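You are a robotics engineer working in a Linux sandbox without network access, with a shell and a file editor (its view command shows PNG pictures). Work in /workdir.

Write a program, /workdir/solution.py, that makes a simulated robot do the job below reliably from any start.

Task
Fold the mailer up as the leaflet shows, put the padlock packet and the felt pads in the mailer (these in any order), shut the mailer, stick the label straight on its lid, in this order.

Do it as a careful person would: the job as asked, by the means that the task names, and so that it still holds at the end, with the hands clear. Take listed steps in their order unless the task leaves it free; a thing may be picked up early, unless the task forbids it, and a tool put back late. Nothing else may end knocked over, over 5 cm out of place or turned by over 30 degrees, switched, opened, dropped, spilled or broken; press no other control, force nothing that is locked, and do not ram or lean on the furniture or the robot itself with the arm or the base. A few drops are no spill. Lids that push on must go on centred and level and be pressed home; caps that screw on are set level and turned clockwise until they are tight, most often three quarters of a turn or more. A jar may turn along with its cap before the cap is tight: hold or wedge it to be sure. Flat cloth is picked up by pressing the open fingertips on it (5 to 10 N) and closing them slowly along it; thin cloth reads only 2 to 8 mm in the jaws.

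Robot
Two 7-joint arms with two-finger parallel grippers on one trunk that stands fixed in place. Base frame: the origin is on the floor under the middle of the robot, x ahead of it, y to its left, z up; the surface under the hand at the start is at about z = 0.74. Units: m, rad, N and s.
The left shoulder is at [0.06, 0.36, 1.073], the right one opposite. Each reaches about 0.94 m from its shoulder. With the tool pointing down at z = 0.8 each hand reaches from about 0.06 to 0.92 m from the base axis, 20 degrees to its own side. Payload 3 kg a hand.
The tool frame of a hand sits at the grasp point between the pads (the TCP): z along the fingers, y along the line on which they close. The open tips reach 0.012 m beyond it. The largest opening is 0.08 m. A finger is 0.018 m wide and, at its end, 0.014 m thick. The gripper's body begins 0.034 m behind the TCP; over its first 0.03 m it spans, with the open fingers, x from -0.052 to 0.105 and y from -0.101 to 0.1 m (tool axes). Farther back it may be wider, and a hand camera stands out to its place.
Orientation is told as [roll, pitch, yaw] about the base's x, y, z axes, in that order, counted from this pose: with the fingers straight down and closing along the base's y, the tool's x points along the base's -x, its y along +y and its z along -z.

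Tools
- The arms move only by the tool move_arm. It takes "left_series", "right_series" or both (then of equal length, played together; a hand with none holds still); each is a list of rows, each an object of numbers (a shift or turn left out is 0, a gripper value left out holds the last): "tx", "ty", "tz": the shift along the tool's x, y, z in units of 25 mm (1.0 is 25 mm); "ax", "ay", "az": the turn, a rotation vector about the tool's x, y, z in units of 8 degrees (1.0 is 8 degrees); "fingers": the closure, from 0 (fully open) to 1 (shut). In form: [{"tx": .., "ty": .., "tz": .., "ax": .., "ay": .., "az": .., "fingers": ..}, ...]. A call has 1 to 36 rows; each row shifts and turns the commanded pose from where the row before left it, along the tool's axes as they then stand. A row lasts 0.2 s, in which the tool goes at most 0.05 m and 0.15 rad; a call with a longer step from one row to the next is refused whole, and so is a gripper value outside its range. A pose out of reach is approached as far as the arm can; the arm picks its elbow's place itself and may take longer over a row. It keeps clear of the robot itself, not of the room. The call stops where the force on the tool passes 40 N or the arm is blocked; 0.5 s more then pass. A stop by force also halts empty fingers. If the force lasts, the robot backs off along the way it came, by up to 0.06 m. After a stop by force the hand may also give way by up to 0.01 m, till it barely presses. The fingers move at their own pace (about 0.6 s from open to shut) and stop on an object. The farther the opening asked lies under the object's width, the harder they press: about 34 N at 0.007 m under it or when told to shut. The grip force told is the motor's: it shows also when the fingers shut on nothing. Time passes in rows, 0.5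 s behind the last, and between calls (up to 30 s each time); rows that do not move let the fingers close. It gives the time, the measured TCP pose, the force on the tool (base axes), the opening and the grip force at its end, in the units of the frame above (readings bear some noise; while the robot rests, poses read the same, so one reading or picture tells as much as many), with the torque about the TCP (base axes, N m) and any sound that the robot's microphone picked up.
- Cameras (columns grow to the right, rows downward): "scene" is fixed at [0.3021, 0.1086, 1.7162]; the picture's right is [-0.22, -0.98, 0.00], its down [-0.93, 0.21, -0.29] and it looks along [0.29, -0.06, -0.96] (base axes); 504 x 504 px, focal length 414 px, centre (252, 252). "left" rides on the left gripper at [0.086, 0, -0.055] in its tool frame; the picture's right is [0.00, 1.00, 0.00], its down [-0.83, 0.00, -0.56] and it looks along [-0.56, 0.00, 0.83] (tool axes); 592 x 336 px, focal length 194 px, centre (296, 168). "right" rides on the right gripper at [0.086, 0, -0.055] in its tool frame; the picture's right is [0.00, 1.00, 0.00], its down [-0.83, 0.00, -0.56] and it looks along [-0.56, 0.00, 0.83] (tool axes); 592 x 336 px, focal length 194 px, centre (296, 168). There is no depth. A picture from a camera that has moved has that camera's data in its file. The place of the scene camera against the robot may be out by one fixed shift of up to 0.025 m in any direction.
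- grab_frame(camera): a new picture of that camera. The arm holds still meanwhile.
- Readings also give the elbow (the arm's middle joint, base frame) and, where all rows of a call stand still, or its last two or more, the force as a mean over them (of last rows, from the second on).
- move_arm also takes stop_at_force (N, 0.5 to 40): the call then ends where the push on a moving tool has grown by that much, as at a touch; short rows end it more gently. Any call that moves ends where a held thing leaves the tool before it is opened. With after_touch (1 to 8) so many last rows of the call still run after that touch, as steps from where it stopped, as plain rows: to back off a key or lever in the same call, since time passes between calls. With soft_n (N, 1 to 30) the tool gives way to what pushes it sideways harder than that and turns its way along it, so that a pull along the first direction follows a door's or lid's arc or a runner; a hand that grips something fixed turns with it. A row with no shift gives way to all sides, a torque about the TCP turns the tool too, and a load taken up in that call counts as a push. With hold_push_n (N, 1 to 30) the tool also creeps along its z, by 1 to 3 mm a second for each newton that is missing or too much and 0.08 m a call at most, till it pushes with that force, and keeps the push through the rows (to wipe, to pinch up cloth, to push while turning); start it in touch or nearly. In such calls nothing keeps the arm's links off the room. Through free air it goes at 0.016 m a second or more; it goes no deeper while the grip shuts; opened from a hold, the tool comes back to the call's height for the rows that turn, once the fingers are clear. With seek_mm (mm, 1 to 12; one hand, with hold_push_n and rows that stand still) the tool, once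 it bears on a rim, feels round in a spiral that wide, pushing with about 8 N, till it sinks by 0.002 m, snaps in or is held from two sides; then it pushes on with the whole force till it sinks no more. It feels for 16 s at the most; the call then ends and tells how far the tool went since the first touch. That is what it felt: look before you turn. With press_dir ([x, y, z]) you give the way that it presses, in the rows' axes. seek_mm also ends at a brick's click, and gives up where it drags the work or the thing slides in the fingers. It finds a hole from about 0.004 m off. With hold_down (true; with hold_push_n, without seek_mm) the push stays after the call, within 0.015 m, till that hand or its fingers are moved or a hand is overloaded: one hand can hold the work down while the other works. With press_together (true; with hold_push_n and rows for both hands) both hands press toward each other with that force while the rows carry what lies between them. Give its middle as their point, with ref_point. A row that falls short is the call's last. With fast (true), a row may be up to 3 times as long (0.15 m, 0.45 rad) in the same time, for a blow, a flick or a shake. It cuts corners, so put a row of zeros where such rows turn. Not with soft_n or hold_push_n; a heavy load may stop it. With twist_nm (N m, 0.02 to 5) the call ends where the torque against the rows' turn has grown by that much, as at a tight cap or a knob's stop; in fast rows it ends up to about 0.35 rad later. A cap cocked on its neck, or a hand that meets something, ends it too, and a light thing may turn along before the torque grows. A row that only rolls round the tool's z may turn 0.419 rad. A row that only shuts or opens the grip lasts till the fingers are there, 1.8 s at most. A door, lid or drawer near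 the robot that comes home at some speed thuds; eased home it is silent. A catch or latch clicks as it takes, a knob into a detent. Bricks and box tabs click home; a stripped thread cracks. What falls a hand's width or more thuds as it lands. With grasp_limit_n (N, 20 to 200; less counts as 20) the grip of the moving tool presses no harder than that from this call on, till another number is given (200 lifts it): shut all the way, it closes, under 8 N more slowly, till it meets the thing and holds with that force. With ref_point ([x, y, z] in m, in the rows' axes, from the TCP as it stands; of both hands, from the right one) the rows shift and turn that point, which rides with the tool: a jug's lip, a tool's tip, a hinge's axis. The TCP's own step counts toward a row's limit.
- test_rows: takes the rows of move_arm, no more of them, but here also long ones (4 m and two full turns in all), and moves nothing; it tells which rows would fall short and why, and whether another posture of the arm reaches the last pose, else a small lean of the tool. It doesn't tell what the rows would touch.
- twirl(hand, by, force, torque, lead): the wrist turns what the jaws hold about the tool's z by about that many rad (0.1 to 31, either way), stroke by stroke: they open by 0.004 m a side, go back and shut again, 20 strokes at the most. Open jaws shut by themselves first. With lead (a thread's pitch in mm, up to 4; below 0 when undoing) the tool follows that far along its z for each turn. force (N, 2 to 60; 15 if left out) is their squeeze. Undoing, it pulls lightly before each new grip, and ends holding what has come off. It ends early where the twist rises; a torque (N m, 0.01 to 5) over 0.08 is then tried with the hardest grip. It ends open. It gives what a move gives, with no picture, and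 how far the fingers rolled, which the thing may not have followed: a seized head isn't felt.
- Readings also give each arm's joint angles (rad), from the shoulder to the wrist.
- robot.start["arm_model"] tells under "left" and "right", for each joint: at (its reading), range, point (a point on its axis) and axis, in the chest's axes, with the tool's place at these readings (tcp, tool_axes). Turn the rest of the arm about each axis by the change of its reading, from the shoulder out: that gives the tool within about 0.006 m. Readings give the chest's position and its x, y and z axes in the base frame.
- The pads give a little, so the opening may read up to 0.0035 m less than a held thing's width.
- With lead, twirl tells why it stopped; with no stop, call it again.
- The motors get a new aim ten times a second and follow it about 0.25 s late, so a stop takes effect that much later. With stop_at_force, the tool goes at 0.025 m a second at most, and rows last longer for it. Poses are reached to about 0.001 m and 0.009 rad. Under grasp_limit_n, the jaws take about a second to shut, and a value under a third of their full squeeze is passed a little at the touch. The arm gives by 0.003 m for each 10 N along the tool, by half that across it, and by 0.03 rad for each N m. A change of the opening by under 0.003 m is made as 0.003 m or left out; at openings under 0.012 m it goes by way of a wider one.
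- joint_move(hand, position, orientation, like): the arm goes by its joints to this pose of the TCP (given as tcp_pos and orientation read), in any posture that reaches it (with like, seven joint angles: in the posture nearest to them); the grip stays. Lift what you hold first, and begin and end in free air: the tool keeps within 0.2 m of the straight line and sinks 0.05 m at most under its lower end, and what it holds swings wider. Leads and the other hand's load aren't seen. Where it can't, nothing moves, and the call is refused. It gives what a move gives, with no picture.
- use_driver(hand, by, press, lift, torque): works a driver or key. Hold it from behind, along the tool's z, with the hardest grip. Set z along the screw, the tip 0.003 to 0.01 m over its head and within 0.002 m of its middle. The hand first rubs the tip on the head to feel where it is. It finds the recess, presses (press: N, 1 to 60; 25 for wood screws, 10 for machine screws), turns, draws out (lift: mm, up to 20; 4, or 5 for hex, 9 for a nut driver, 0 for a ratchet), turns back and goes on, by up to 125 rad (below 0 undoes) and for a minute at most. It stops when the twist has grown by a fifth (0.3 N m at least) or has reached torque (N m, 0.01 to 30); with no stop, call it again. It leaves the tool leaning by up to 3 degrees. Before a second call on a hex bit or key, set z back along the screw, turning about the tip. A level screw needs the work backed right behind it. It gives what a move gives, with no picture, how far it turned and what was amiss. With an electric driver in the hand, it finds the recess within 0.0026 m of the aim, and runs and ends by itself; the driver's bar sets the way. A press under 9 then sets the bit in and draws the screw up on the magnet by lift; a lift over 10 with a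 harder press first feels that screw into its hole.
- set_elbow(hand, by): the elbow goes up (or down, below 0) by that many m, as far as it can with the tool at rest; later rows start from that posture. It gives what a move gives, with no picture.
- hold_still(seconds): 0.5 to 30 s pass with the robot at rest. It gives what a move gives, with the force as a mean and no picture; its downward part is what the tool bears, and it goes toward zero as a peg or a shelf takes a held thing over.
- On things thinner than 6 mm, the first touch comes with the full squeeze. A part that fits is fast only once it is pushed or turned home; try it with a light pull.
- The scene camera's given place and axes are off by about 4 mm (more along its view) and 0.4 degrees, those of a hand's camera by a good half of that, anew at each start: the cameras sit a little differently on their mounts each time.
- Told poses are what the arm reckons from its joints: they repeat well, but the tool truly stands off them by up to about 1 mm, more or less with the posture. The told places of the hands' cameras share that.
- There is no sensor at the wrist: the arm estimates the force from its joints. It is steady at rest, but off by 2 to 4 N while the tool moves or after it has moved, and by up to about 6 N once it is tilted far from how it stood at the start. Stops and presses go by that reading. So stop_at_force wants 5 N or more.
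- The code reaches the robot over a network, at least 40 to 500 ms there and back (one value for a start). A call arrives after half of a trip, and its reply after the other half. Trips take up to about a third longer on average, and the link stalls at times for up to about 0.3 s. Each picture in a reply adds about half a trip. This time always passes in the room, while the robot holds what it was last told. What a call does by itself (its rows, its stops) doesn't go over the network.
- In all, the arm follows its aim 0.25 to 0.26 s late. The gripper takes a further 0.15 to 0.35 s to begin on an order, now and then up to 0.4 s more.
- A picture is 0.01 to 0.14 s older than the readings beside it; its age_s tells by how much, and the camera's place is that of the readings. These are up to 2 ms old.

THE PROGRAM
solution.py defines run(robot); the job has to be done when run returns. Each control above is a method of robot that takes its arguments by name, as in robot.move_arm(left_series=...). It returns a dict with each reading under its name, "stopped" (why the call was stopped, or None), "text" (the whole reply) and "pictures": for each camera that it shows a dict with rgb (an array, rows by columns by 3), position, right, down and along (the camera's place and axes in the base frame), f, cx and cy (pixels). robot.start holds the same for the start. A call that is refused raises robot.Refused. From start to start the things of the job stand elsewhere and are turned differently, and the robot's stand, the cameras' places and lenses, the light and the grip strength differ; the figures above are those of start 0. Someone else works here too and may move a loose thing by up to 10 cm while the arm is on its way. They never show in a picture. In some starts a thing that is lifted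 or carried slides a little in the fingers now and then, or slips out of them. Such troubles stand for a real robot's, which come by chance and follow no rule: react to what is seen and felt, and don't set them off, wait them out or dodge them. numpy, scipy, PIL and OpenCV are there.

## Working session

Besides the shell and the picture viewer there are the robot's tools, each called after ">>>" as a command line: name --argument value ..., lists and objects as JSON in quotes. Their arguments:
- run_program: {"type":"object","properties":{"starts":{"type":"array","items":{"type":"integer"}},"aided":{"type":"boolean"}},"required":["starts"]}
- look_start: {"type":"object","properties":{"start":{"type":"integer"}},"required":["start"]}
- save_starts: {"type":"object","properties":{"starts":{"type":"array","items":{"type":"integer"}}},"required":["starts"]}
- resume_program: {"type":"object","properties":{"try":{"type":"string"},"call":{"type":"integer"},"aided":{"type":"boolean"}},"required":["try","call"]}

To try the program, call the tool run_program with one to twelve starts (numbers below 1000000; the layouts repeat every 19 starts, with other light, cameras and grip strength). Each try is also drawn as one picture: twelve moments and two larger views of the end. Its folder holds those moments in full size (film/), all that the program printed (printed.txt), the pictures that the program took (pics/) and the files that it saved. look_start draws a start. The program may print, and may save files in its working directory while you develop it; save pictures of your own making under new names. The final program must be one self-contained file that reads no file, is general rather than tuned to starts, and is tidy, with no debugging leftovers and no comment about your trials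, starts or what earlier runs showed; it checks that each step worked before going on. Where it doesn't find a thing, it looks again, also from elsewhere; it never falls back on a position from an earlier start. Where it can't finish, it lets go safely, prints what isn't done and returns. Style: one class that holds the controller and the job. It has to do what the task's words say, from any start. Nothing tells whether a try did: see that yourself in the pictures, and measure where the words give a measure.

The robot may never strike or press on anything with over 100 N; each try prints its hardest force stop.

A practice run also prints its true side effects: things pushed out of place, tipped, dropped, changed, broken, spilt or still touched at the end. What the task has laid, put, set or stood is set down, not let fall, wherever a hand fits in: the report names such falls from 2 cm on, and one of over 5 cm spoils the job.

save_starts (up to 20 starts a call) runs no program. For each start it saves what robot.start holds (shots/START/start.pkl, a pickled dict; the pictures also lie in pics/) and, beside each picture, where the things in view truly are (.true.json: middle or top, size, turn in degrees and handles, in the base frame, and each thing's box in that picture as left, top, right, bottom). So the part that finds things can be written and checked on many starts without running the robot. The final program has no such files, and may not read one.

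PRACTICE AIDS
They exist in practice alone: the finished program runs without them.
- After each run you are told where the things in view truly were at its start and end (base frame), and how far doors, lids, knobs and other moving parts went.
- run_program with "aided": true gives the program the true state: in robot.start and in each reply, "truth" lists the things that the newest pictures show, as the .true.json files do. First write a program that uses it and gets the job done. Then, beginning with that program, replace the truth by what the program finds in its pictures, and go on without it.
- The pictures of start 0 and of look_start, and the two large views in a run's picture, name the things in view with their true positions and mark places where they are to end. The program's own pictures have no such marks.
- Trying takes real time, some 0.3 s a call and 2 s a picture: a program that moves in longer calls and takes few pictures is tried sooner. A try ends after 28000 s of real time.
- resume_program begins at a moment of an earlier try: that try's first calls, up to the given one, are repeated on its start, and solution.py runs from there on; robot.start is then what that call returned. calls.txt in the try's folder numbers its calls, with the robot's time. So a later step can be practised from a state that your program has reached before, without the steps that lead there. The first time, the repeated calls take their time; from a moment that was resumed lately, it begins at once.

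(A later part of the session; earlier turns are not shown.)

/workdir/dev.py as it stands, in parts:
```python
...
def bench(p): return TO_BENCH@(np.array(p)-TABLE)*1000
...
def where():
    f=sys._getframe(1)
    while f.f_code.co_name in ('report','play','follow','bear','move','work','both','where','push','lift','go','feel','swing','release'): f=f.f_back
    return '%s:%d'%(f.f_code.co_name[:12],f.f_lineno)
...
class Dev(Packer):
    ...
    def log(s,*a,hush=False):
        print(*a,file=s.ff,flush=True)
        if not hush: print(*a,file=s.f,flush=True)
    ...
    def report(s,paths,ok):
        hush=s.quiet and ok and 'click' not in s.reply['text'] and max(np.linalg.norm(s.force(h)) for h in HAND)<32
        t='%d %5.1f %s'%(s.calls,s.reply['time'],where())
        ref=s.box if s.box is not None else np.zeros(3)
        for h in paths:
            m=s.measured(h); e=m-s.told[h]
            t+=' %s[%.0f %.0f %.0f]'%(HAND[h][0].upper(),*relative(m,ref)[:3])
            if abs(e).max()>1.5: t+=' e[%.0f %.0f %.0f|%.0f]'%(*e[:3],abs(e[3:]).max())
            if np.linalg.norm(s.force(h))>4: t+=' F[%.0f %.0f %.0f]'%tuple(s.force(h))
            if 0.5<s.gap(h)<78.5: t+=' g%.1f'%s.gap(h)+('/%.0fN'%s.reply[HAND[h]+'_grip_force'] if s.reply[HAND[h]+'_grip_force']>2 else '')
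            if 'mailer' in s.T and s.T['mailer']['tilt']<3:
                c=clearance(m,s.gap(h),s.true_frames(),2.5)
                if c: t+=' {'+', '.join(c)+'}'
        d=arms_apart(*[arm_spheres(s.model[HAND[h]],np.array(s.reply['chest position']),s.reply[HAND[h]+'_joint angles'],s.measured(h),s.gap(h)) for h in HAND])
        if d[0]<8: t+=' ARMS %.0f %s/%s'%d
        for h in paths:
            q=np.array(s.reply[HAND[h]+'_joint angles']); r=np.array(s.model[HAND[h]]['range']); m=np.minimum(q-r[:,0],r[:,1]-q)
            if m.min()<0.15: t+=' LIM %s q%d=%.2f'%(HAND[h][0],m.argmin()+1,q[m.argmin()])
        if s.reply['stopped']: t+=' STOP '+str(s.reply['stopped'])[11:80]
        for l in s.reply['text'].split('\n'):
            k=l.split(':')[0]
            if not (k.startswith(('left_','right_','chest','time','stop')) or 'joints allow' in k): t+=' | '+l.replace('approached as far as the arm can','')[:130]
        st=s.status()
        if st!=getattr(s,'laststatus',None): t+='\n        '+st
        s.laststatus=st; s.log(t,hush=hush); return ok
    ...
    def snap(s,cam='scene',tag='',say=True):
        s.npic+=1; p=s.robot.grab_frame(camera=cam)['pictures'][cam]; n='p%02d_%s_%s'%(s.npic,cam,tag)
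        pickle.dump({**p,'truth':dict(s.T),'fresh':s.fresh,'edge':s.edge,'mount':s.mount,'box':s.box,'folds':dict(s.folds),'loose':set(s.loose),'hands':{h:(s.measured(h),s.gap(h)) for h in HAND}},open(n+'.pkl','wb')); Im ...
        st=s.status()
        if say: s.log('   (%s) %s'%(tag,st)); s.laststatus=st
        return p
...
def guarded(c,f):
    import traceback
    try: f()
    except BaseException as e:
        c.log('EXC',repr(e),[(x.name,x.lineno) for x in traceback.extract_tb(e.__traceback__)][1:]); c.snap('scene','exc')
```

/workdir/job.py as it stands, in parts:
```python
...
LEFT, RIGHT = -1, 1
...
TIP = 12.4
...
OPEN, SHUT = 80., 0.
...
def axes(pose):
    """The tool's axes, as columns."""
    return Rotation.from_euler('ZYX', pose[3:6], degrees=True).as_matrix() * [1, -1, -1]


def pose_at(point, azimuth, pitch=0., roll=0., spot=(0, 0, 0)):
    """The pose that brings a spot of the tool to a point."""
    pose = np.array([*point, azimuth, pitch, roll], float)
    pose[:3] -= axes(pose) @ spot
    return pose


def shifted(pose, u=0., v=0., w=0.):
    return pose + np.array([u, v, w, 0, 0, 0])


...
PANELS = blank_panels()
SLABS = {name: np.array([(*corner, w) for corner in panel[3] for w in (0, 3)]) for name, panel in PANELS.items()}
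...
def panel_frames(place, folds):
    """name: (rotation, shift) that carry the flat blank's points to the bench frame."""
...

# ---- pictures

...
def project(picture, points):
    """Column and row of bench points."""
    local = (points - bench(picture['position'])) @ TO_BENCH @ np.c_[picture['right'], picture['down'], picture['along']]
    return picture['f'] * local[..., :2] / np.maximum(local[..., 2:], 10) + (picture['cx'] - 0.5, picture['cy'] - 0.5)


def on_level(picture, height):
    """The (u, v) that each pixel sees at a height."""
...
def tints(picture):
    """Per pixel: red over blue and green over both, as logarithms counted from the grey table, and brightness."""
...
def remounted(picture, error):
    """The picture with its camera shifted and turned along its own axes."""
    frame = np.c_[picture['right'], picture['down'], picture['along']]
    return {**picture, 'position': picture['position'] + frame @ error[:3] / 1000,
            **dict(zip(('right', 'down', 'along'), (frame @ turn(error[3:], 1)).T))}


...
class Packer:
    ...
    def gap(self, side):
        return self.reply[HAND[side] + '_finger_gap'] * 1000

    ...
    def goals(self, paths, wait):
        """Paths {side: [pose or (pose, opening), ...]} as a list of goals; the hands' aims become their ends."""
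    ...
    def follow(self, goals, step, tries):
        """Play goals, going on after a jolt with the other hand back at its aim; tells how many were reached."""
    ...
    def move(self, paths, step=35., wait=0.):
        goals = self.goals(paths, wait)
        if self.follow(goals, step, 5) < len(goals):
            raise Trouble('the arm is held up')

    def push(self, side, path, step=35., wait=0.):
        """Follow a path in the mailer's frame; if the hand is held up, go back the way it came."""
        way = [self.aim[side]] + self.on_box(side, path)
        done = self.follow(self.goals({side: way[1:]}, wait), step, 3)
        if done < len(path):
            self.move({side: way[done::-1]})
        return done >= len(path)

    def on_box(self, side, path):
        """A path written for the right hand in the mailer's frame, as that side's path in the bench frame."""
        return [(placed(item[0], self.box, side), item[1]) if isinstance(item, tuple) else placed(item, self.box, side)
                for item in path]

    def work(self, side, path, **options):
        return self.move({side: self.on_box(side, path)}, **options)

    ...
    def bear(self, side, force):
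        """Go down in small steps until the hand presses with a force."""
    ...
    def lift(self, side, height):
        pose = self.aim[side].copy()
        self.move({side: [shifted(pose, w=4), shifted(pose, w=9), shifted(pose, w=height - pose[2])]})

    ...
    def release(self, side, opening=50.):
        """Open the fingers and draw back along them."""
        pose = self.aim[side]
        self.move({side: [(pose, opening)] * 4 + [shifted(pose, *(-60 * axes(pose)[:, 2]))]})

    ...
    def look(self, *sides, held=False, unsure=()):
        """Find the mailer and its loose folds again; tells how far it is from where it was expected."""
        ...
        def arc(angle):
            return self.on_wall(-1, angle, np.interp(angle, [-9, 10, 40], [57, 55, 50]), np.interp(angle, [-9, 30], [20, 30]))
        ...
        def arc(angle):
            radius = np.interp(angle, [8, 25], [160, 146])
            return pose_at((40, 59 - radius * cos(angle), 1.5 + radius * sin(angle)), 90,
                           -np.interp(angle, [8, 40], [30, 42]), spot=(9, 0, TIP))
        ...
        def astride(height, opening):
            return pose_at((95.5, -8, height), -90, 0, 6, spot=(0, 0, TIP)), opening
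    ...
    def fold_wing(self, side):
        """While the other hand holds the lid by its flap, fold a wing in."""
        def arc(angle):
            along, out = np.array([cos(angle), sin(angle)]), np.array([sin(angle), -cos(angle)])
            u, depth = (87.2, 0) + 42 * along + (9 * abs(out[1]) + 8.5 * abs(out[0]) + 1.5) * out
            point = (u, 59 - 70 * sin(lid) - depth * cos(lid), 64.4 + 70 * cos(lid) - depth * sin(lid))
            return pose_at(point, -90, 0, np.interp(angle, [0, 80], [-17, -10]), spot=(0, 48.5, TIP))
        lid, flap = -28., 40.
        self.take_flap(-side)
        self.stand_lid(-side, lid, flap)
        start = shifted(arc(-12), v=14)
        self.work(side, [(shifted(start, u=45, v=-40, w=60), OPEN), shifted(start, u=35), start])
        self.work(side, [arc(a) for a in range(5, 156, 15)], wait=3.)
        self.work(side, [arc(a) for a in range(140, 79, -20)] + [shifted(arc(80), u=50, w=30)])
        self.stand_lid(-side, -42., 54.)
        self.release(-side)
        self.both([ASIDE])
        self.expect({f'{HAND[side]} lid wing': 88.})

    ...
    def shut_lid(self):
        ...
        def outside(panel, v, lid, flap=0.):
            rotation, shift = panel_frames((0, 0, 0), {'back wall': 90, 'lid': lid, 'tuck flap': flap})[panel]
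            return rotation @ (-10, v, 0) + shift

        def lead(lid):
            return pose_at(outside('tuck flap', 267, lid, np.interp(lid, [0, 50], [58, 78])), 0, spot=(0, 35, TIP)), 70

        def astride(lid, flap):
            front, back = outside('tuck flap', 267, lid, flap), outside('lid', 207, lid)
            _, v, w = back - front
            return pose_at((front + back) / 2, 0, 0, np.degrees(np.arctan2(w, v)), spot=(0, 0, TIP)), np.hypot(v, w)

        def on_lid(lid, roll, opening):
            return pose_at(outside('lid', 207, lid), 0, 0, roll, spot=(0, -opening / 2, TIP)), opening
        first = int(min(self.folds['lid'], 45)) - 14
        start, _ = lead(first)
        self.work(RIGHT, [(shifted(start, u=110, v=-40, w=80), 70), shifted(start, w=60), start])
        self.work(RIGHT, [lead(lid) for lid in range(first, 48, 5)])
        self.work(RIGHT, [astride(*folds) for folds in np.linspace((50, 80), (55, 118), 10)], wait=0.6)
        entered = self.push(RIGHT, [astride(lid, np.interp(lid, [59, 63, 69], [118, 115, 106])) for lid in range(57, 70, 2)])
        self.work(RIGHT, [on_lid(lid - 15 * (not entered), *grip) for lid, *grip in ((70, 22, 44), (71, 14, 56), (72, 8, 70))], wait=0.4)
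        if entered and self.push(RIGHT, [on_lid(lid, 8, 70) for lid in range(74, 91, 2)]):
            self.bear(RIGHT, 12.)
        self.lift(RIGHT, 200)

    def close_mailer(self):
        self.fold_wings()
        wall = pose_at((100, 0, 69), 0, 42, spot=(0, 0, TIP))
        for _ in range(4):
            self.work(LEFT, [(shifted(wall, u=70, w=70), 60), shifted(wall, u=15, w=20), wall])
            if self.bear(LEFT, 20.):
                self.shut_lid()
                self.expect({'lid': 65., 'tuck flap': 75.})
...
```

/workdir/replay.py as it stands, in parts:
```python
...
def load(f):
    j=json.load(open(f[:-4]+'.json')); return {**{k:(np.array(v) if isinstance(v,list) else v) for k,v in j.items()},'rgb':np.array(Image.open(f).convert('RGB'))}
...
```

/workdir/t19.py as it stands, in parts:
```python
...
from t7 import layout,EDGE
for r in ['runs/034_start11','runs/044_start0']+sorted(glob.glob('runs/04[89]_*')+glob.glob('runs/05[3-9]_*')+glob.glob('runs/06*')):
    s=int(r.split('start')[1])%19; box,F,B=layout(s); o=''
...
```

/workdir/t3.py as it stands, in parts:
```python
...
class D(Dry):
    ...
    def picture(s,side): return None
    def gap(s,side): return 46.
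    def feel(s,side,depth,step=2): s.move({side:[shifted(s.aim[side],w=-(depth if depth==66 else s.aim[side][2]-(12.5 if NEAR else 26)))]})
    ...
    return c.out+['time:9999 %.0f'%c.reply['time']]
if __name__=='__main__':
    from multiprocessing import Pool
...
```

>>> resume_program --try "056_start131" --call 250 --aided true

```text
start 131: the program ran to its end; ended at 590 s after 20 calls; force stops 0; side effects: order lid is still touched; order flap is still touched; order left side is still touched; picture: runs/058_start131/film.png
truly, at the start (base frame, m): mailer middle [0.463, 0.022, 0.741], turned -99.0 degrees; padlock packet middle [0.749, 0.363, 0.765], turned 82.0 degrees; mailer inside top [0.467, 0.021, 0.743], turned -99.0 degrees; felt pads middle [0.651, 0.384, 0.763], turned 73.0 degrees; address label middle [0.656, -0.293, 0.815], turned -62.0 degrees; mailer right lid wing middle [0.624, -0.115, 0.741], turned to 0.0 degrees (shut 90.0, open 0.0); mailer right back ear middle [0.533, -0.111, 0.741], turned to 0.0 degrees (shut 90.0, open 0.0); mailer lid middle [0.641, -0.005, 0.741], turned to -0.0 degrees (shut 90.0, open 0.0); mailer back wall middle [0.553, 0.008, 0.741], turned to -0.0 degrees (shut 90.0, open 0.0); label feeder middle [0.692, -0.274, 0.777], turned -62.0 degrees; mailer right outer wall middle [0.443, -0.106, 0.741], turned to -0.0 degrees (shut 90.0, open 0.0); mailer right wall top middle [0.438, -0.141, 0.741], turned to 0.0 degrees (shut 90.0, open 0.0); mailer right inner wall middle [0.433, -0.175, 0.741], turned to 0.0 degrees (shut 90.0, open 0.0); mailer tuck flap middle [0.725, -0.018, 0.741], turned to -0.0 degrees (shut 90.0, open 0.0); order board middle [0.7, 0.373, 0.747], turned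 78.0 degrees; mailer left inner wall middle [0.493, 0.219, 0.741], turned to 0.0 degrees (shut 90.0, open 0.0)
truly, at the end (base frame, m): address label middle [0.656, -0.293, 0.815], turned -62.0 degrees; mailer tuck flap middle [0.421, 0.0, 0.89], turned to 89.0 degrees (shut 90.0, open 0.0); mailer left wall top middle [0.444, 0.095, 0.804], turned to 92.3 degrees (shut 90.0, open 0.0); mailer left lid wing middle [0.453, 0.089, 0.843], turned to 86.2 degrees (shut 90.0, open 0.0); mailer left outer wall middle [0.444, 0.099, 0.773], turned to 90.4 degrees (shut 90.0, open 0.0); mailer lid middle [0.474, 0.001, 0.854], turned to 29.2 degrees (shut 90.0, open 0.0); mailer right lid wing middle [0.454, -0.088, 0.843], turned to 85.3 degrees (shut 90.0, open 0.0); order board middle [0.7, 0.373, 0.747], turned 78.0 degrees; label feeder middle [0.692, -0.274, 0.777], turned -62.0 degrees
truly, parts that move: mailer right lid wing turns from 90 (shut) to 0 (open) degrees: 0 at the start, 0 to 85.3 on the way, 85.3 at the end; mailer right back ear turns from 90 (shut) to 0 (open) degrees: 0 at the start, 0 to 0 on the way, 0 at the end; mailer lid turns from 90 (shut) to 0 (open) degrees: -0 at the start, -52.9 to 30 on the way, 29.2 at the end; mailer back wall turns from 90 (shut) to 0 (open) degrees: -0 at the start, -0 to 90.7 on the way, 90.7 at the end; mailer right outer wall turns from 90 (shut) to 0 (open) degrees: -0 at the start, -0 to 89.6 on the way, 89.6 at the end; mailer right wall top turns from 90 (shut) to 0 (open) degrees: 0 at the start, 0 to 93 on the way, 92.9 at the end; mailer right inner wall turns from 90 (shut) to 0 (open) degrees: 0 at the start, 0 to 86.4 on the way, 86.4 at the end; mailer tuck flap turns from 90 (shut) to 0 (open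) degrees: -0 at the start, -0 to 89 on the way, 89 at the end
```

```bash
cd /workdir; ./lg 058_start131 "" 60 330 | tail -n +9
```

```text
7 576.6 f:16 R[-9 202 155] g69.9 {body/TF 0, f+/TF 1}
lead -65 58.0
8 577.6 f:16 R[-9 188 172] g69.9 {f+/TF 1}
 >> lWG=83 rWG=85 rIW=86 TF=59 LID=-44 box[-1 -0 1|-0] t0
lead -55 58.0
9 578.7 f:16 R[-9 170 188] g69.9 {f+/TF 0}
 >> lWG=83 rWG=85 rIW=86 TF=59 LID=-36 box[-1 -0 1|-0] t0
lead -45 58.0
10 580.5 f:16 R[-9 149 199] g69.9 {f+/TF 0}
 >> lWG=83 rWG=85 rIW=86 TF=59 LID=-27 box[-1 -0 1|-0] t0
lead -35 58.0
11 581.5 f:16 R[-9 127 207] g69.9 {f+/TF 0}
 >> lWG=83 rWG=85 rIW=86 TF=60 LID=-18 box[-1 -0 1|-0] t0
lead -25 58.0
12 582.6 f:16 R[-9 104 211] g69.9 {f+/TF 0}
 >> lWG=83 rWG=85 rIW=86 TF=60 LID=-10 box[-1 -0 1|-0] t0
lead -15 58.0
13 583.9 f:16 R[-9 81 210] g69.9 {f+/TF 0}
 >> lWG=83 rWG=85 rIW=86 TF=62 LID=-2 box[-1 -0 1|-0] t0
lead -5 58.0
14 584.9 f:16 R[-10 57 205] g69.9 {f+/TF 0}
 >> lWG=83 rWG=85 rIW=86 TF=63 LID=7 box[-1 -0 1|-0] t0
lead 5 60.0
15 585.9 f:16 R[-10 35 195] g69.9 {f+/TF 0}
 >> lWG=83 rWG=85 rIW=86 TF=64 LID=16 box[-1 -0 1|-0] t0
lead 15 64.0
16 587.0 f:16 R[-10 16 181] g69.9 {f+/TF 0}
 >> lWG=84 rWG=85 rIW=86 TF=66 LID=25 box[-1 -0 1|-0] t0
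lead 25 68.0
17 588.0 f:16 R[-10 -2 164] g69.9 {f+/TF 0}
 >> lWG=86 rWG=85 rIW=86 TF=79 LID=30 box[-1 -0 1|-0] t0
lead 35 72.0
18 589.0 f:16 R[-10 -14 144] g70.6 {f+/TF 0, f-/LID 0}
 >> lWG=86 rWG=85 rIW=86 TF=89 LID=29 box[-1 -0 1|-0] t0
lead 45 76.0
   () lWG=86 rWG=85 rIW=86 TF=89 LID=29 box[-1 -0 1|-0] t0
   () lWG=86 rWG=85 rIW=86 TF=89 LID=29 box[-1 -0 1|-0] t0
```

```bash
cd /workdir && python3 - <<'EOF'
s=open('job.py').read()
def rep(a,b,n=1):
    global s
    assert s.count(a)==n,(a,s.count(a))
    s=s.replace(a,b)
rep('''    def push(self, side, path, step=35., wait=0.):
        """Follow a path in the mailer's frame; if the hand is held up, go back the way it came."""
        way = [self.aim[side]] + self.on_box(side, path)
        done = self.follow(self.goals({side: way[1:]}, wait), step, 3)
        if done < len(path):
            self.move({side: way[done::-1]})
        return done >= len(path)
''','''    def attempt(self, side, path, wait=0.):
        """Follow a path in the mailer's frame, and stay where the hand is if it is held up; tells whether it got through."""
        if self.follow(self.goals({side: self.on_box(side, path)}, wait), 35., 3) >= len(path):
            return True
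        self.aim[side] = self.told[side]
        return False

    def push(self, side, path, wait=0.):
        """Follow a path in the mailer's frame; if the hand is held up, go back the way it came."""
        way = [self.aim[side]] + self.on_box(side, path)
        if self.attempt(side, path, wait):
            return True
        nearest = np.argmin([np.linalg.norm((pose - self.aim[side])[:3]) for pose in way])
        self.move({side: way[max(nearest - 1, 0)::-1]})
        return False
''')
rep('''            front, back = outside('tuck flap', 267, lid, flap), outside('lid', 207, lid)
''','''            ahead = np.interp(lid, [27, 50], [8, 0])
            front, back = outside('tuck flap', 267 + ahead, lid, flap), outside('lid', 207 + ahead, lid)
''')
rep('''        def on_lid(lid, roll, opening):
            return pose_at(outside('lid', 207, lid), 0, 0, roll, spot=(0, -opening / 2, TIP)), opening
        first = int(min(self.folds['lid'], 45)) - 14
        start, _ = lead(first)
        self.work(RIGHT, [(shifted(start, u=110, v=-40, w=80), 70), shifted(start, w=60), start])
        self.work(RIGHT, [lead(lid) for lid in range(first, 48, 5)])
        self.work(RIGHT, [astride(*folds) for folds in np.linspace((50, 80), (55, 118), 10)], wait=0.6)
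        entered = self.push(RIGHT, [astride(lid, np.interp(lid, [59, 63, 69], [118, 115, 106])) for lid in range(57, 70, 2)])
        self.work(RIGHT, [on_lid(lid - 15 * (not entered), *grip) for lid, *grip in ((70, 22, 44), (71, 14, 56), (72, 8, 70))], wait=0.4)
        if entered and self.push(RIGHT, [on_lid(lid, 8, 70) for lid in range(74, 91, 2)]):
            self.bear(RIGHT, 12.)
        self.lift(RIGHT, 200)
''','''        def on_lid(lid, roll, opening):
            return pose_at(outside('lid', 207, lid), 0, 0, roll, spot=(0, -opening / 2, TIP)), opening

        def free(path, wait=0.):
            """Whether the hand got through and its fingers are not wedged apart."""
            return self.attempt(RIGHT, path, wait) and self.gap(RIGHT) < path[-1][1] + 5
        first = min(self.folds['lid'] - 14, 10)
        start, _ = lead(first)
        self.work(RIGHT, [(shifted(start, u=110, v=-40, w=80), 70), shifted(start, w=60), start])
        self.work(RIGHT, [lead(lid) for lid in np.linspace(first, 20, 16)])
        if (free([astride(*folds) for folds in np.linspace((27, 68), (50, 80), 9)])
                and free([astride(*folds) for folds in np.linspace((50, 80), (55, 118), 10)], wait=0.6)
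                and free([astride(lid, np.interp(lid, [59, 63, 69], [118, 115, 106])) for lid in range(57, 70, 2)])
                and free([on_lid(70, 22, 44), on_lid(71, 14, 56), on_lid(72, 8, 70)], wait=0.4)
                and free([on_lid(lid, 8, 70) for lid in range(74, 91, 2)])):
            self.bear(RIGHT, 12.)
        else:
            self.release(RIGHT, OPEN)
        self.lift(RIGHT, 200)
''')
rep('''        self.work(side, [arc(a) for a in range(5, 156, 15)], wait=3.)
        self.work(side, [arc(a) for a in range(140, 79, -20)] + [shifted(arc(80), u=50, w=30)])''','''        self.work(side, [arc(a) for a in range(11, 162, 15)], wait=3.)
        self.work(side, [arc(a) for a in range(140, 79, -20)] + [shifted(arc(80), u=50, w=30)])''')
rep("return pose_at(outside('tuck flap', 267, lid, np.interp(lid, [0, 50], [58, 78])), 0, spot=(0, 35, TIP)), 70","return pose_at(outside('tuck flap', 267, lid, np.interp(lid, [0, 20], [58, 66])), 0, spot=(0, 35, TIP)), 70")
open('job.py','w').write(s)
s=open('dev.py').read()
rep("'where','push',","'where','push','attempt','free',")
open('dev.py','w').write(s)
s=open('t3.py').read()
rep("    def gap(s,side): return 46.","    def gap(s,side): return 46. if s.card==2 else 0.")
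open('t3.py','w').write(s)
EOF
grep -n "self.push(" job.py | cut -c1-140
cat > solution.py <<'EOF'
import sys; sys.path.insert(0,'/workdir')
from dev import *
def run(robot):
    c=Dev(robot,resume=('056_start131',250)); c.fold_wings=lambda:None
    def f():
        c.close_mailer(); c.log('DONE'); c.snap()
    guarded(c,f)
EOF
export OMP_NUM_THREADS=1 OPENBLAS_NUM_THREADS=1; time W=400 ST=c timeout 550 python3 t3.py
```

```text
713:        if self.push(LEFT, [hook(a) for a in np.linspace(first, 90, 15)] + [hook(90, *spot) for spot in down]
731:        if self.push(LEFT, [arc(a) for a in (*range(first, 138, 4), *np.arange(139, 164, 0.5))], wait=3.):
place:0 19 0{[ 20. 458.]} 1{[  0. 450.]} 2{[ 40. 460.]} 3{[ 90. 430.]} 4{[  0. 450.]} 5{[  0. 450.]} 6{[  0. 450.]} 7{[ 40. 450.]} 8{[ 80. 420.]} 9{[130. 450.]} 10{[  0. 450.]} 11{[ 20. 460.]} 12{[ 20. 450.]} 13{[ 30. 450.]} 14{[ 60. 450.]} 15{[-10. 440.]} 16{[ 60. 450.]} 17{[  0. 460.]} 18{[  0. 450.]}
time:9999 19 0{113} 1{116} 2{113} 3{115} 4{115} 5{116} 6{115} 7{113} 8{116} 9{116} 10{115} 11{113} 12{113} 13{115} 14{113} 15{116} 16{113} 17{113} 18{115}
real	0m41.411s
user	1m7.218s
sys	0m11.640s
```

>>> resume_program --try "056_start131" --call 250 --aided true

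```text
start 131: the program ran to its end; ended at 602 s after 20 calls; force stops 0; side effects: order left side is still touched; order left roll is still touched; picture: runs/059_start131/film.png
truly, at the start (base frame, m): mailer middle [0.463, 0.022, 0.741], turned -99.0 degrees; padlock packet middle [0.749, 0.363, 0.765], turned 82.0 degrees; mailer inside top [0.467, 0.021, 0.743], turned -99.0 degrees; felt pads middle [0.651, 0.384, 0.763], turned 73.0 degrees; address label middle [0.656, -0.293, 0.815], turned -62.0 degrees; mailer right lid wing middle [0.624, -0.115, 0.741], turned to 0.0 degrees (shut 90.0, open 0.0); mailer right back ear middle [0.533, -0.111, 0.741], turned to 0.0 degrees (shut 90.0, open 0.0); mailer lid middle [0.641, -0.005, 0.741], turned to -0.0 degrees (shut 90.0, open 0.0); mailer back wall middle [0.553, 0.008, 0.741], turned to -0.0 degrees (shut 90.0, open 0.0); label feeder middle [0.692, -0.274, 0.777], turned -62.0 degrees; mailer right outer wall middle [0.443, -0.106, 0.741], turned to -0.0 degrees (shut 90.0, open 0.0); mailer right wall top middle [0.438, -0.141, 0.741], turned to 0.0 degrees (shut 90.0, open 0.0); mailer right inner wall middle [0.433, -0.175, 0.741], turned to 0.0 degrees (shut 90.0, open 0.0); mailer tuck flap middle [0.725, -0.018, 0.741], turned to -0.0 degrees (shut 90.0, open 0.0); order board middle [0.7, 0.373, 0.747], turned 78.0 degrees; mailer left inner wall middle [0.493, 0.219, 0.741], turned to 0.0 degrees (shut 90.0, open 0.0)
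truly, at the end (base frame, m): mailer middle [0.444, 0.0, 0.741], turned -90.0 degrees; padlock packet middle [0.442, -0.033, 0.754], turned 180.0 degrees; mailer inside top [0.448, 0.0, 0.743], turned -90.0 degrees; felt pads middle [0.437, 0.032, 0.752], turned 175.0 degrees; address label middle [0.656, -0.293, 0.815], turned -62.0 degrees; mailer left wall top middle [0.444, 0.094, 0.804], turned to 94.0 degrees (shut 90.0, open 0.0); mailer left lid wing middle [0.445, 0.088, 0.779], turned to 88.1 degrees (shut 90.0, open 0.0); mailer left outer wall middle [0.444, 0.098, 0.773], turned to 90.4 degrees (shut 90.0, open 0.0); mailer left inner wall middle [0.444, 0.091, 0.773], turned to 86.3 degrees (shut 90.0, open 0.0); mailer lid middle [0.444, 0.0, 0.802], turned to 91.3 degrees (shut 90.0, open 0.0); mailer tuck flap middle [0.387, 0.0, 0.772], turned to 88.3 degrees (shut 90.0, open 0.0); mailer back wall middle [0.502, 0.0, 0.773], turned to 91.0 degrees (shut 90.0, open 0.0); mailer front wall middle [0.384, 0.0, 0.773], turned to 89.3 degrees (shut 90.0, open 0.0); mailer right wall top middle [0.443, -0.095, 0.804], turned to 92.8 degrees (shut 90.0, open 0.0); mailer right lid wing middle [0.444, -0.088, 0.779], turned to 89.0 degrees (shut 90.0, open 0.0); mailer right front ear middle [0.41, -0.095, 0.772], turned to 89.5 degrees (shut 90.0, open 0.0)
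truly, parts that move: mailer right lid wing turns from 90 (shut) to 0 (open) degrees: 0 at the start, 0 to 89 on the way, 89 at the end; mailer right back ear turns from 90 (shut) to 0 (open) degrees: 0 at the start, 0 to 0 on the way, 0 at the end; mailer lid turns from 90 (shut) to 0 (open) degrees: -0 at the start, -53.3 to 91.3 on the way, 91.3 at the end; mailer back wall turns from 90 (shut) to 0 (open) degrees: -0 at the start, -0 to 91.2 on the way, 91 at the end; mailer right outer wall turns from 90 (shut) to 0 (open) degrees: -0 at the start, -0 to 89.6 on the way, 89.6 at the end; mailer right wall top turns from 90 (shut) to 0 (open) degrees: 0 at the start, 0 to 93 on the way, 92.8 at the end; mailer right inner wall turns from 90 (shut) to 0 (open) degrees: 0 at the start, 0 to 86.6 on the way, 86.6 at the end; mailer tuck flap turns from 90 (shut) to 0 (open) degrees: -0 at the start, -0 to 117.3 on the way, 88.3 at the end
```

```bash
cd /workdir; ./lg 059_start131 "" 60 250 | tail -n +7
```

```text
6 573.4 close_mailer:1145 L[-109 -0 73] e[-0 -0 8|1] F[-3 -3 23] g60.1 {f+/lOW 1, f+/lWT 0, f-/lOW 1, f-/lWT 0}
7 577.2 shut_lid:1128 R[-9 204 155] g69.9 {body/TF 0, f+/TF 1}
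 >> lWG=83 rWG=85 rIW=86 TF=64 LID=-53 box[-1 -0 1|-0] t0
8 581.1 shut_lid:1129 R[-9 25 188] g69.9 {f+/TF 0}
 >> lWG=83 rWG=85 rIW=86 TF=63 LID=22 box[-1 -0 1|-0] t0
9 584.4 shut_lid:1130 R[-9 -30 133] F[-0 -2 4] g47.2/2N {f+/TF 0, f-/LID 0}
 >> lWG=89 rWG=88 lWT=94 lIW=86 rIW=86 TF=83 LID=48 box[0 -1 1|-0] t0
10 587.7 shut_lid:1131 R[-10 -32 120] F[0 -2 5] g32.1 {f+/TF 1, f-/LID 0}
 >> lWG=89 rWG=88 lWT=94 lIW=86 rIW=86 TF=117 LID=55 box[0 -0 1|-0] t0
11 590.2 shut_lid:1132 R[-10 -43 97] g38.7 {f+/TF 0, f-/LID 0}
 >> lWG=89 rWG=88 lWT=94 lIW=86 rIW=86 TF=106 LID=68 box[0 -0 1|-0] t0
12 592.3 shut_lid:1133 R[-10 -58 100] g70.1 {f-/LID 0}
 >> lWG=88 rWG=89 lWT=94 lIW=86 TF=103 LID=70 box[0 -0 1|-0] t0
13 594.7 shut_lid:1134 R[-10 -63 74] g69.8 {f-/LID 0}
 >> lWG=88 rWG=89 lWT=94 lIW=86 TF=91 LID=88 box[0 -0 1|-0] t0
14 595.7 shut_lid:1135 R[-10 -63 70] g69.8 {f-/LID 0}
 >> lWG=88 rWG=89 lWT=94 lIW=86 TF=89 LID=91 box[0 -0 1|-0] t0
15 596.8 shut_lid:1135 R[-10 -62 69] e[0 0 2|0] F[1 -2 8] g69.7 {f-/LID 0}
 >> lWG=88 rWG=89 lWT=94 lIW=86 TF=88 LID=91 box[0 -0 1|-0] t0
16 597.9 shut_lid:1135 R[-10 -63 69] e[0 -0 4|1] F[3 -2 13] g69.9 {f-/LID 0}
17 598.7 shut_lid:1135 R[-10 -63 69] e[0 -0 5|1] F[3 -2 13] g69.9 {f-/LID 0}
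18 599.6 shut_lid:1135 R[-10 -63 69] e[0 -0 5|1] F[4 -2 16] g69.9 {f-/LID 0}
19 601.4 shut_lid:1138 R[-9 -62 200] g69.7
EXC AttributeError("Can't get local object 'run.<locals>.<lambda>'") [('f', 6), ('wrap', 82), ('close_mailer', 1146), ('wrap', 82), ('mark', 93)]
   (exc) lWG=88 rWG=89 lWT=94 lIW=86 TF=88 LID=91 box[0 -0 1|-0] t0
```

```bash
cd /workdir && export OMP_NUM_THREADS=1 OPENBLAS_NUM_THREADS=1; cat > t24.py <<'EOF'
import sys,pickle,glob,numpy as np
from dev import *
F=[f for r in sorted(glob.glob('runs/049_*')+glob.glob('runs/053_*')) for f in sorted(glob.glob(r+'/p*_*.pkl')) if 'scene' not in f]
FINGER=np.array([(x,y,z) for x in (-11,11) for y,z in ((-1,13.5),(15,13.5),(29,-22),(29,-40),(-1,-8),(4,-40))])
out={}
for f in F:
    p=pickle.load(open(f,'rb')); side=LEFT if '_left_' in f else RIGHT; h,g=p['hands'][side]
    key=int(round(g/10)*10)
    if key in (0,50,80) and sum(1 for k in out if k[0]==key)<2 and (key,f.split('/')[1]) not in out and np.random.rand()<.1:
        im=p['rgb'].copy()
        for s in (-1,1):
            P=project(p,((FINGER+(0,g/2,0))*(1,s,1))@axes(h).T+h[:3])
            cv2.polylines(im,[cv2.convexHull(np.int32(P*16))],True,(0,255,0),1,cv2.LINE_AA,4)
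        out[key,f.split('/')[1]]=cv2.resize(im[190:,110:480],None,fx=2,fy=2)
    if len(out)==6: break
I=[out[k] for k in sorted(out)]
Image.fromarray(np.vstack([np.hstack(I[i:i+2]) for i in range(0,len(I)-1,2)])).save('v/a.png')
EOF
timeout 300 python3 t24.py
```

```text
(no output)
```

View /workdir/v/a.png

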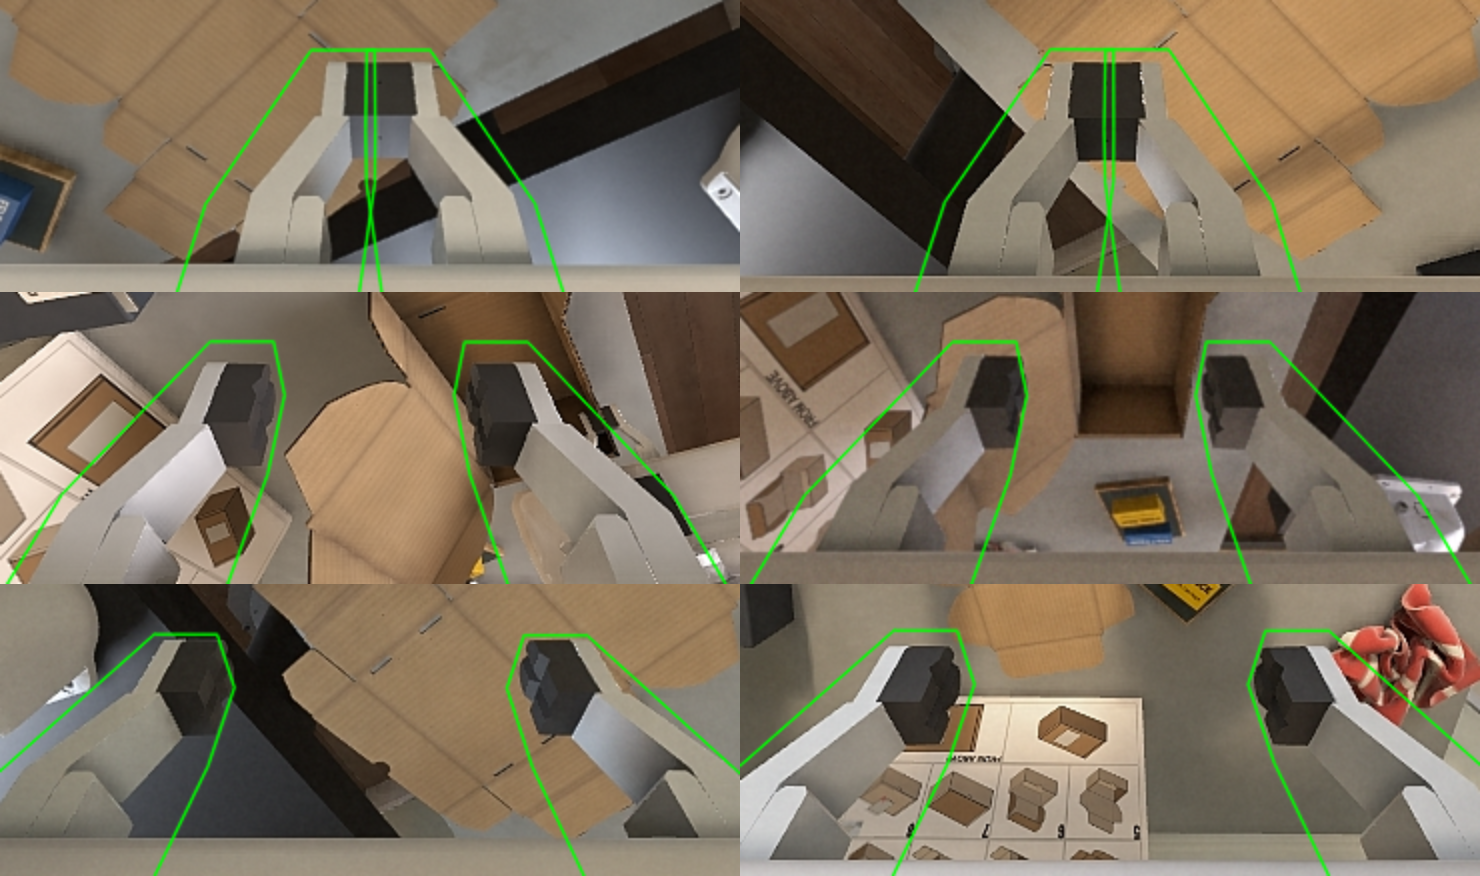

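```bash
cd /workdir && export OMP_NUM_THREADS=1 OPENBLAS_NUM_THREADS=1; cat > t25.py <<'EOF'
import sys,pickle,glob,json,numpy as np
from dev import *
from multiprocessing import Pool
FINGER=np.array([(x,y,z) for x in (-11,11) for y,z in ((-1,13.5),(15,13.5),(29,-22),(29,-40),(-1,-8),(4,-40))])
def true_state(p):
    T=p['truth']; m=T['mailer']; return np.r_[bench(m['centre'])[:2],(m['yaw']+270)%360-180],{k[7:]:x['now'] for k,x in T.items() if 'now' in x and k[7:] in PANELS},m['tilt']
def stats(f):
    p=pickle.load(open(f,'rb')); side=LEFT if '_left_' in f else RIGHT; h,g=p['hands'][side]
    if 'mailer' not in p['truth']: return
    pl,fo,tilt=true_state(p)
    if tilt>2 or fo.get('back wall',0)<50 or fo.get('lid',0)>0: return
    w,gr,l=tints(p); idx=np.zeros(w.shape,np.uint8); eye=bench(p['position']); fr=panel_frames(pl,fo); names=list(fr)
    for n in sorted(fr,key=lambda n:-np.linalg.norm((SLABS[n]@fr[n][0].T+fr[n][1]).mean(0)-eye)):
        cv2.fillConvexPoly(idx,cv2.convexHull(np.int32(project(p,SLABS[n]@fr[n][0].T+fr[n][1])*16)),names.index(n)+1,shift=4)
    for s in (-1,1): cv2.fillConvexPoly(idx,cv2.convexHull(np.int32(project(p,((FINGER+(0,g/2,0))*(1,s,1))@axes(h).T+h[:3])*16)),99,shift=4)
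    idx[318:]=99
    K=np.ones((7,7),np.uint8); out={}
    for n in ('lid','base','back wall','right lid wing','left lid wing'):
        m=cv2.erode(np.uint8(idx==names.index(n)+1),K)>0
        if m.sum()>300: out[n]=np.median(np.c_[w[m],gr[m],l[m]],0)
    uv=on_level(p,0); m=(cv2.erode(np.uint8(idx==0),K)>0)&(cv2.dilate(np.uint8((idx>0)&(idx<99)),np.ones((41,41)))>0)&(uv[...,1]>p['edge']+10)&(uv[...,1]<700)&(abs(uv[...,0]-pl[0])<200)
    if m.sum()>800: out['table']=np.percentile(w[m],[10,50,90])
    return f.split('/')[1].split('start')[1],out
if __name__=='__main__':
    F=[f for r in sorted(glob.glob('runs/04[48-9]_*')+glob.glob('runs/053_*')) for f in sorted(glob.glob(r+'/p*_*.pkl')) if 'scene' not in f]
    with Pool(2) as P: R=[r for r in P.map(stats,F,20) if r]
    np.set_printoptions(precision=2,suppress=True,linewidth=200)
    for s in sorted({r[0] for r in R},key=int):
        Q=[r[1] for r in R if r[0]==s]; L=np.array([q['lid'] for q in Q if 'lid' in q]); T=np.array([q['table'] for q in Q if 'table' in q]); B=np.array([q['base'] for q in Q if 'base' in q])
        print(s,'lid warm min/med',L[:,0].min().round(2),np.median(L[:,0]).round(2),'palest',L[L[:,0].argmin()],'base',np.median(B,0),'table p10/50/90 med',np.median(T,0),'max',T.max(0))
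EOF
timeout 500 python3 t25.py
```

```text
0 lid warm min/med -0.12 0.39 palest [-0.12 -0.   -0.5 ] base [ 0.63  0.05 -0.56] table p10/50/90 med [-0.02  0.02  0.08] max [0.08 0.11 0.14]
1 lid warm min/med 0.23 0.31 palest [0.23 0.01 0.13] base [ 0.71  0.06 -0.57] table p10/50/90 med [-0.04  0.    0.12] max [-0.02  0.11  0.19]
2 lid warm min/med -0.09 0.4 palest [-0.09  0.02 -0.53] base [ 0.67  0.05 -0.77] table p10/50/90 med [-0.01  0.02  0.07] max [0.02 0.08 0.1 ]
3 lid warm min/med -0.28 0.4 palest [-0.28  0.01 -0.27] base [ 0.69  0.06 -0.58] table p10/50/90 med [-0.05  0.01  0.1 ] max [0.01 0.13 0.18]
4 lid warm min/med -0.07 0.34 palest [-0.07  0.02 -0.27] base [ 0.68  0.06 -0.63] table p10/50/90 med [-0.04 -0.    0.12] max [-0.01  0.12  0.17]
5 lid warm min/med 0.25 0.35 palest [0.25 0.01 0.13] base [ 0.59  0.04 -0.38] table p10/50/90 med [-0.04 -0.    0.1 ] max [-0.01  0.07  0.12]
6 lid warm min/med 0.35 0.4 palest [ 0.35  0.02 -0.31] base [ 0.47  0.03 -0.22] table p10/50/90 med [-0.05 -0.    0.04] max [-0.03  0.04  0.06]
8 lid warm min/med -0.27 0.37 palest [-0.27  0.01 -0.25] base [ 0.57  0.04 -0.35] table p10/50/90 med [-0.02  0.    0.09] max [-0.    0.08  0.14]
9 lid warm min/med -0.2 0.34 palest [-0.2   0.01 -0.32] base [ 0.51  0.04 -0.36] table p10/50/90 med [-0.04  0.    0.06] max [0.   0.07 0.41]
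12 lid warm min/med -0.04 0.34 palest [-0.04  0.01 -0.25] base [ 0.71  0.06 -0.64] table p10/50/90 med [-0.04  0.01  0.12] max [0.   0.15 0.52]
14 lid warm min/med -0.31 0.4 palest [-0.31 -0.01 -0.36] base [ 0.53  0.03 -0.45] table p10/50/90 med [-0.02  0.01  0.05] max [-0.    0.04  0.14]
15 lid warm min/med -0.35 0.36 palest [-0.35  0.01 -0.3 ] base [ 0.76  0.07 -0.69] table p10/50/90 med [-0.04 -0.    0.12] max [-0.01  0.1   0.17]
25 lid warm min/med 0.28 0.39 palest [ 0.28  0.02 -0.28] base [ 0.55  0.04 -0.33] table p10/50/90 med [-0.04  0.01  0.06] max [-0.01  0.07  0.13]
26 lid warm min/med -0.2 0.3 palest [-0.2  -0.01 -0.15] base [ 0.56  0.05 -0.48] table p10/50/90 med [-0.04  0.01  0.07] max [-0.02  0.07  0.11]
29 lid warm min/med -0.06 0.29 palest [-0.06  0.02 -0.39] base [ 0.53  0.04 -0.38] table p10/50/90 med [-0.06 -0.    0.07] max [-0.02  0.09  0.11]
30 lid warm min/med -0.1 0.33 palest [-0.1   0.01 -0.44] base [ 0.63  0.05 -0.67] table p10/50/90 med [-0.03  0.01  0.08] max [-0.02  0.1   0.17]
32 lid warm min/med -0.07 0.36 palest [-0.07  0.02 -0.25] base [ 0.73  0.07 -0.58] table p10/50/90 med [-0.03  0.01  0.14] max [-0.    0.12  0.17]
35 lid warm min/med -0.09 0.33 palest [-0.09  0.02 -0.32] base [ 0.58  0.05 -0.4 ] table p10/50/90 med [-0.04 -0.    0.05] max [-0.02  0.03  0.08]
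36 lid warm min/med 0.23 0.28 palest [ 0.23  0.01 -0.21] base [ 0.54  0.04 -0.52] table p10/50/90 med [-0.06  0.03  0.07] max [0.01 0.07 0.08]
37 lid warm min/med -0.27 0.28 palest [-0.27  0.01 -0.33] base [ 0.58  0.04 -0.48] table p10/50/90 med [-0.06 -0.01  0.07] max [-0.03  0.06  0.11]
```

```bash
cd /workdir && export OMP_NUM_THREADS=1 OPENBLAS_NUM_THREADS=1; cat > ev.py <<'EOF'
"""evaluate look() on stored pictures: python3 ev.py variant [pale]"""
import sys,pickle,glob,re,os,numpy as np
from dev import *
import job
from multiprocessing import Pool
from t25 import true_state
def looks(r):
    lines=set(re.findall(r'look@(\d+)',open(r+'/full.txt').read())); F=[f for f in sorted(glob.glob(r+'/p*_L*.pkl'),key=lambda f:int(f.split('/p')[1].split('_')[0]))]
    out=[]; i=0
    while i<len(F):
        t=F[i].split('_L')[1][:-4]
        if t not in lines: i+=1; continue
        if '_left_' in F[i] and i+1<len(F) and F[i+1].endswith('_right_L%s.pkl'%t): out.append(F[i:i+2]); i+=2
        else: out.append(F[i:i+1]); i+=1
    return out
def paled(p,pl,fo,amount):
    idx=np.zeros(p['rgb'].shape[:2],np.uint8); eye=bench(p['position']); fr=panel_frames(pl,fo)
    for n in sorted(fr,key=lambda n:-np.linalg.norm((SLABS[n]@fr[n][0].T+fr[n][1]).mean(0)-eye)):
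        R,t=fr[n]; nrm=R[:,2]*np.sign(R[:,2]@(eye-(SLABS[n]@R.T+t).mean(0)))
        cv2.fillConvexPoly(idx,cv2.convexHull(np.int32(project(p,SLABS[n]@R.T+t)*16)),int(255*np.clip(-nrm[1]*1.4,0,1)*(n in('lid','tuck flap','back wall') or 'wing' in n or 'back ear' in n)),shift=4)
    w=tints(p)[0]; k=cv2.GaussianBlur(idx/255.,(0,0),0.8)*np.clip(w,0,0.45)*amount
    return {**p,'rgb':np.uint8(np.clip(p['rgb']*np.exp(np.dstack([-k/2,0*k,k/2])),0,255))}
def one(fs):
    P=[pickle.load(open(f,'rb')) for f in fs]; q=P[-1]
    if 'mailer' not in q['truth'] or 'mailer' not in q['fresh']|P[0]['fresh']: return
    pl,fo,tilt=true_state(q)
    if tilt>2: return
    c=Packer.__new__(Packer); c.box=q['box'].copy(); c.folds=dict(q['folds']); c.loose=set(q['loose']); c.edge=q['edge']; c.mount=q['mount']
    if 'tuck flap' in c.loose and abs(c.folds['tuck flap']-fo['tuck flap'])>12 and c.folds.get('lid')!=65: c.folds['tuck flap']=57.
    sides=[LEFT if '_left_' in f else RIGHT for f in fs]; raw=dict(zip(sides,P))
    if PALE: raw={h:{**p,'rgb':paled(remounted(p,q['mount'][h]),pl,fo,PALE)['rgb']} for h,p in raw.items()}
    class Rb:
        def grab_frame(s,camera): return {'pictures':{camera:raw[LEFT if camera=='left' else RIGHT]}}
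    c.robot=Rb(); c.measured=lambda h:q['hands'][h][0]; c.gap=lambda h:q['hands'][h][1]
    held=len(fs)==1 and 1.2<q['hands'][-sides[0]][1]<5 and c.folds.get('front wall',0)>80 and c.folds.get('lid',0)<80
    unsure=('base','back wall') if 'base' in c.loose and len(fs)==2 else ['back wall'] if c.folds.get('back wall')==75 and c.folds.get('front wall',0)<60 else ['lid','tuck flap'] if c.folds.get('lid')==65 else ()
    c.look(*sides,held=held,unsure=unsure)
    def pt(place,folds,n,x): R,t=panel_frames(place,folds)[n]; return R@x+t
    e=np.linalg.norm((c.box-pl)*(1,1*(not held),1.5*(not held)))
    lid,flap=[np.linalg.norm(pt(c.box,c.folds,n,(45,v,0))-pt(pl,fo,n,(45,v,0))) if len(fs)==2 and 'lid' in c.loose else 0 for n,v in (('lid',236),('tuck flap',275))]
    stage=('flat' if not c.folds else 'walls' if c.folds.get('front wall',0)<60 else 'sides' if c.folds.get('right inner wall')!=90 else 'open' if c.folds['lid']<60 else 'shut')+str(len(fs))
    return stage,fs[0][5:].replace('_start',':').rsplit('_',2)[0],e,lid,flap
if __name__=='__main__':
    PALE=float(sys.argv[1]); 
    if len(sys.argv)>2: exec(open(sys.argv[2]).read())
    L=[l for r in sorted(glob.glob('runs/049_*')+glob.glob('runs/05[35]_*')+glob.glob('runs/06*')) if os.path.exists(r+'/full.txt') for l in looks(r)]
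    L=L[::int(os.environ.get('SKIP',1))]
    with Pool(2) as P: R=[r for r in P.map(one,L,8) if r]
    for k in sorted({r[0] for r in R}):
        Q=[r for r in R if r[0]==k]; A=np.array([r[2:] for r in Q]); f=lambda a:'%.1f/%.1f/%.0f'%tuple(np.percentile(a,[50,90,100]))
        print('%-7s %3d place %s'%(k,len(Q),f(A[:,0])),'lid %s flap %s'%(f(A[:,1]),f(A[:,2])) if A[:,1].any() else '',' '.join('%s(%.0f %.0f %.0f)'%r[1:] for r in sorted(Q,key=lambda r:-max(r[2]*2,r[3],r[4]*.7))[:2]))
EOF
time timeout 280 python3 ev.py 0;  timeout 280 python3 ev.py 0.4
```

```text
real	0m0.597s
user	0m0.480s
sys	0m0.083s
```

```bash
cd /workdir && ls runs/053_start29/ | grep pkl | head -12; grep -o "look@[0-9]*" runs/053_start29/full.txt | head -5
```

```text
calls.pkl
p01_left_L1175.pkl
p02_right_L1175.pkl
p03_left_L1175.pkl
p04_right_L1175.pkl
p05_left_L153.pkl
p06_right_L153.pkl
p07_left_L153.pkl
p08_right_L153.pkl
p09_left_L153.pkl
p10_left_L153.pkl
p11_right_L153.pkl
look@583
look@583
look@600
look@612
look@628
```

```bash
cd /workdir && export OMP_NUM_THREADS=1 OPENBLAS_NUM_THREADS=1; python3 - <<'EOF'
s=open('ev.py').read()
s=s.replace("lines=set(re.findall(r'look@(\\d+)',open(r+'/full.txt').read())); F=","F=")
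s=s.replace("    out=[]; i=0\n","    out=[]; i=0; tags=[f.split('_L')[1][:-4] for f in F]; lines={max(tags,key=tags.count)}; box=lambda f:tuple(pickle.load(open(f,'rb'))['box'])\n")
s=s.replace("F[i+1].endswith('_right_L%s.pkl'%t):","F[i+1].endswith('_right_L%s.pkl'%t) and box(F[i])==box(F[i+1]):")
open('ev.py','w').write(s)
EOF
time timeout 280 python3 ev.py 0;  timeout 280 python3 ev.py 0.4
```

```text
flat1    14 place 1.1/2.0/2  053:35/p09(2 0 0) 053:25/p09(2 0 0)
flat2    28 place 1.0/2.1/2  053:35/p05(2 0 0) 053:25/p07(2 0 0)
open1     2 place 2.3/2.4/2  055:25/p23(2 0 0) 055:25/p17(2 0 0)
open2    77 place 1.4/2.5/4 lid 2.0/3.2/8 flap 2.2/15.6/44 049:1/p47(1 2 44) 055:25/p26(2 4 28)
shut1    10 place 1.1/2.0/3  055:25/p40(3 0 0) 053:35/p53(2 0 0)
shut2    32 place 1.1/1.9/3 lid 0.0/12.7/14 flap 0.0/14.0/17 049:2/p47(2 14 14) 053:35/p49(2 13 16)
sides1   82 place 1.3/2.9/6  049:5/p19(6 0 0) 053:35/p19(5 0 0)
sides2   42 place 1.3/2.0/3 lid 1.8/4.6/15 flap 2.2/4.8/18 049:1/p20(0 15 18) 053:36/p20(2 11 13)
walls1   14 place 1.4/3.0/3  049:3/p12(3 0 0) 053:25/p12(3 0 0)
walls2   14 place 1.0/2.0/2 lid 1.1/2.4/3 flap 1.0/2.5/3 053:35/p13(2 3 3) 049:3/p13(2 1 2)
flat1    14 place 1.1/2.0/2  053:35/p09(2 0 0) 053:25/p09(2 0 0)
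flat2    28 place 1.0/2.1/2  053:35/p05(2 0 0) 053:25/p07(2 0 0)
open1     2 place 3.7/3.9/4  055:25/p17(4 0 0) 055:25/p23(3 0 0)
open2    77 place 1.5/2.7/108 lid 2.1/8.6/128 flap 4.5/26.2/132 053:36/p45(108 128 132) 055:25/p26(3 71 91)
shut1    10 place 1.1/1.9/3  055:25/p40(3 0 0) 053:35/p53(2 0 0)
shut2    32 place 1.2/2.0/3 lid 0.0/12.7/15 flap 0.0/15.3/18 053:26/p49(1 15 16) 053:37/p49(2 14 18)
sides1   82 place 1.4/3.0/5  053:35/p19(5 0 0) 049:1/p19(4 0 0)
sides2   42 place 1.4/2.3/8 lid 7.1/21.3/72 flap 7.9/26.9/93 053:32/p20(1 72 93) 053:37/p20(2 37 43)
walls1   14 place 1.0/2.9/4  053:25/p12(4 0 0) 049:3/p12(3 0 0)
walls2   14 place 1.0/2.0/4 lid 13.0/22.1/37 flap 16.7/28.3/45 053:26/p13(1 37 45) 049:2/p13(4 23 30)
real	0m36.960s
user	1m9.827s
sys	0m1.910s
```

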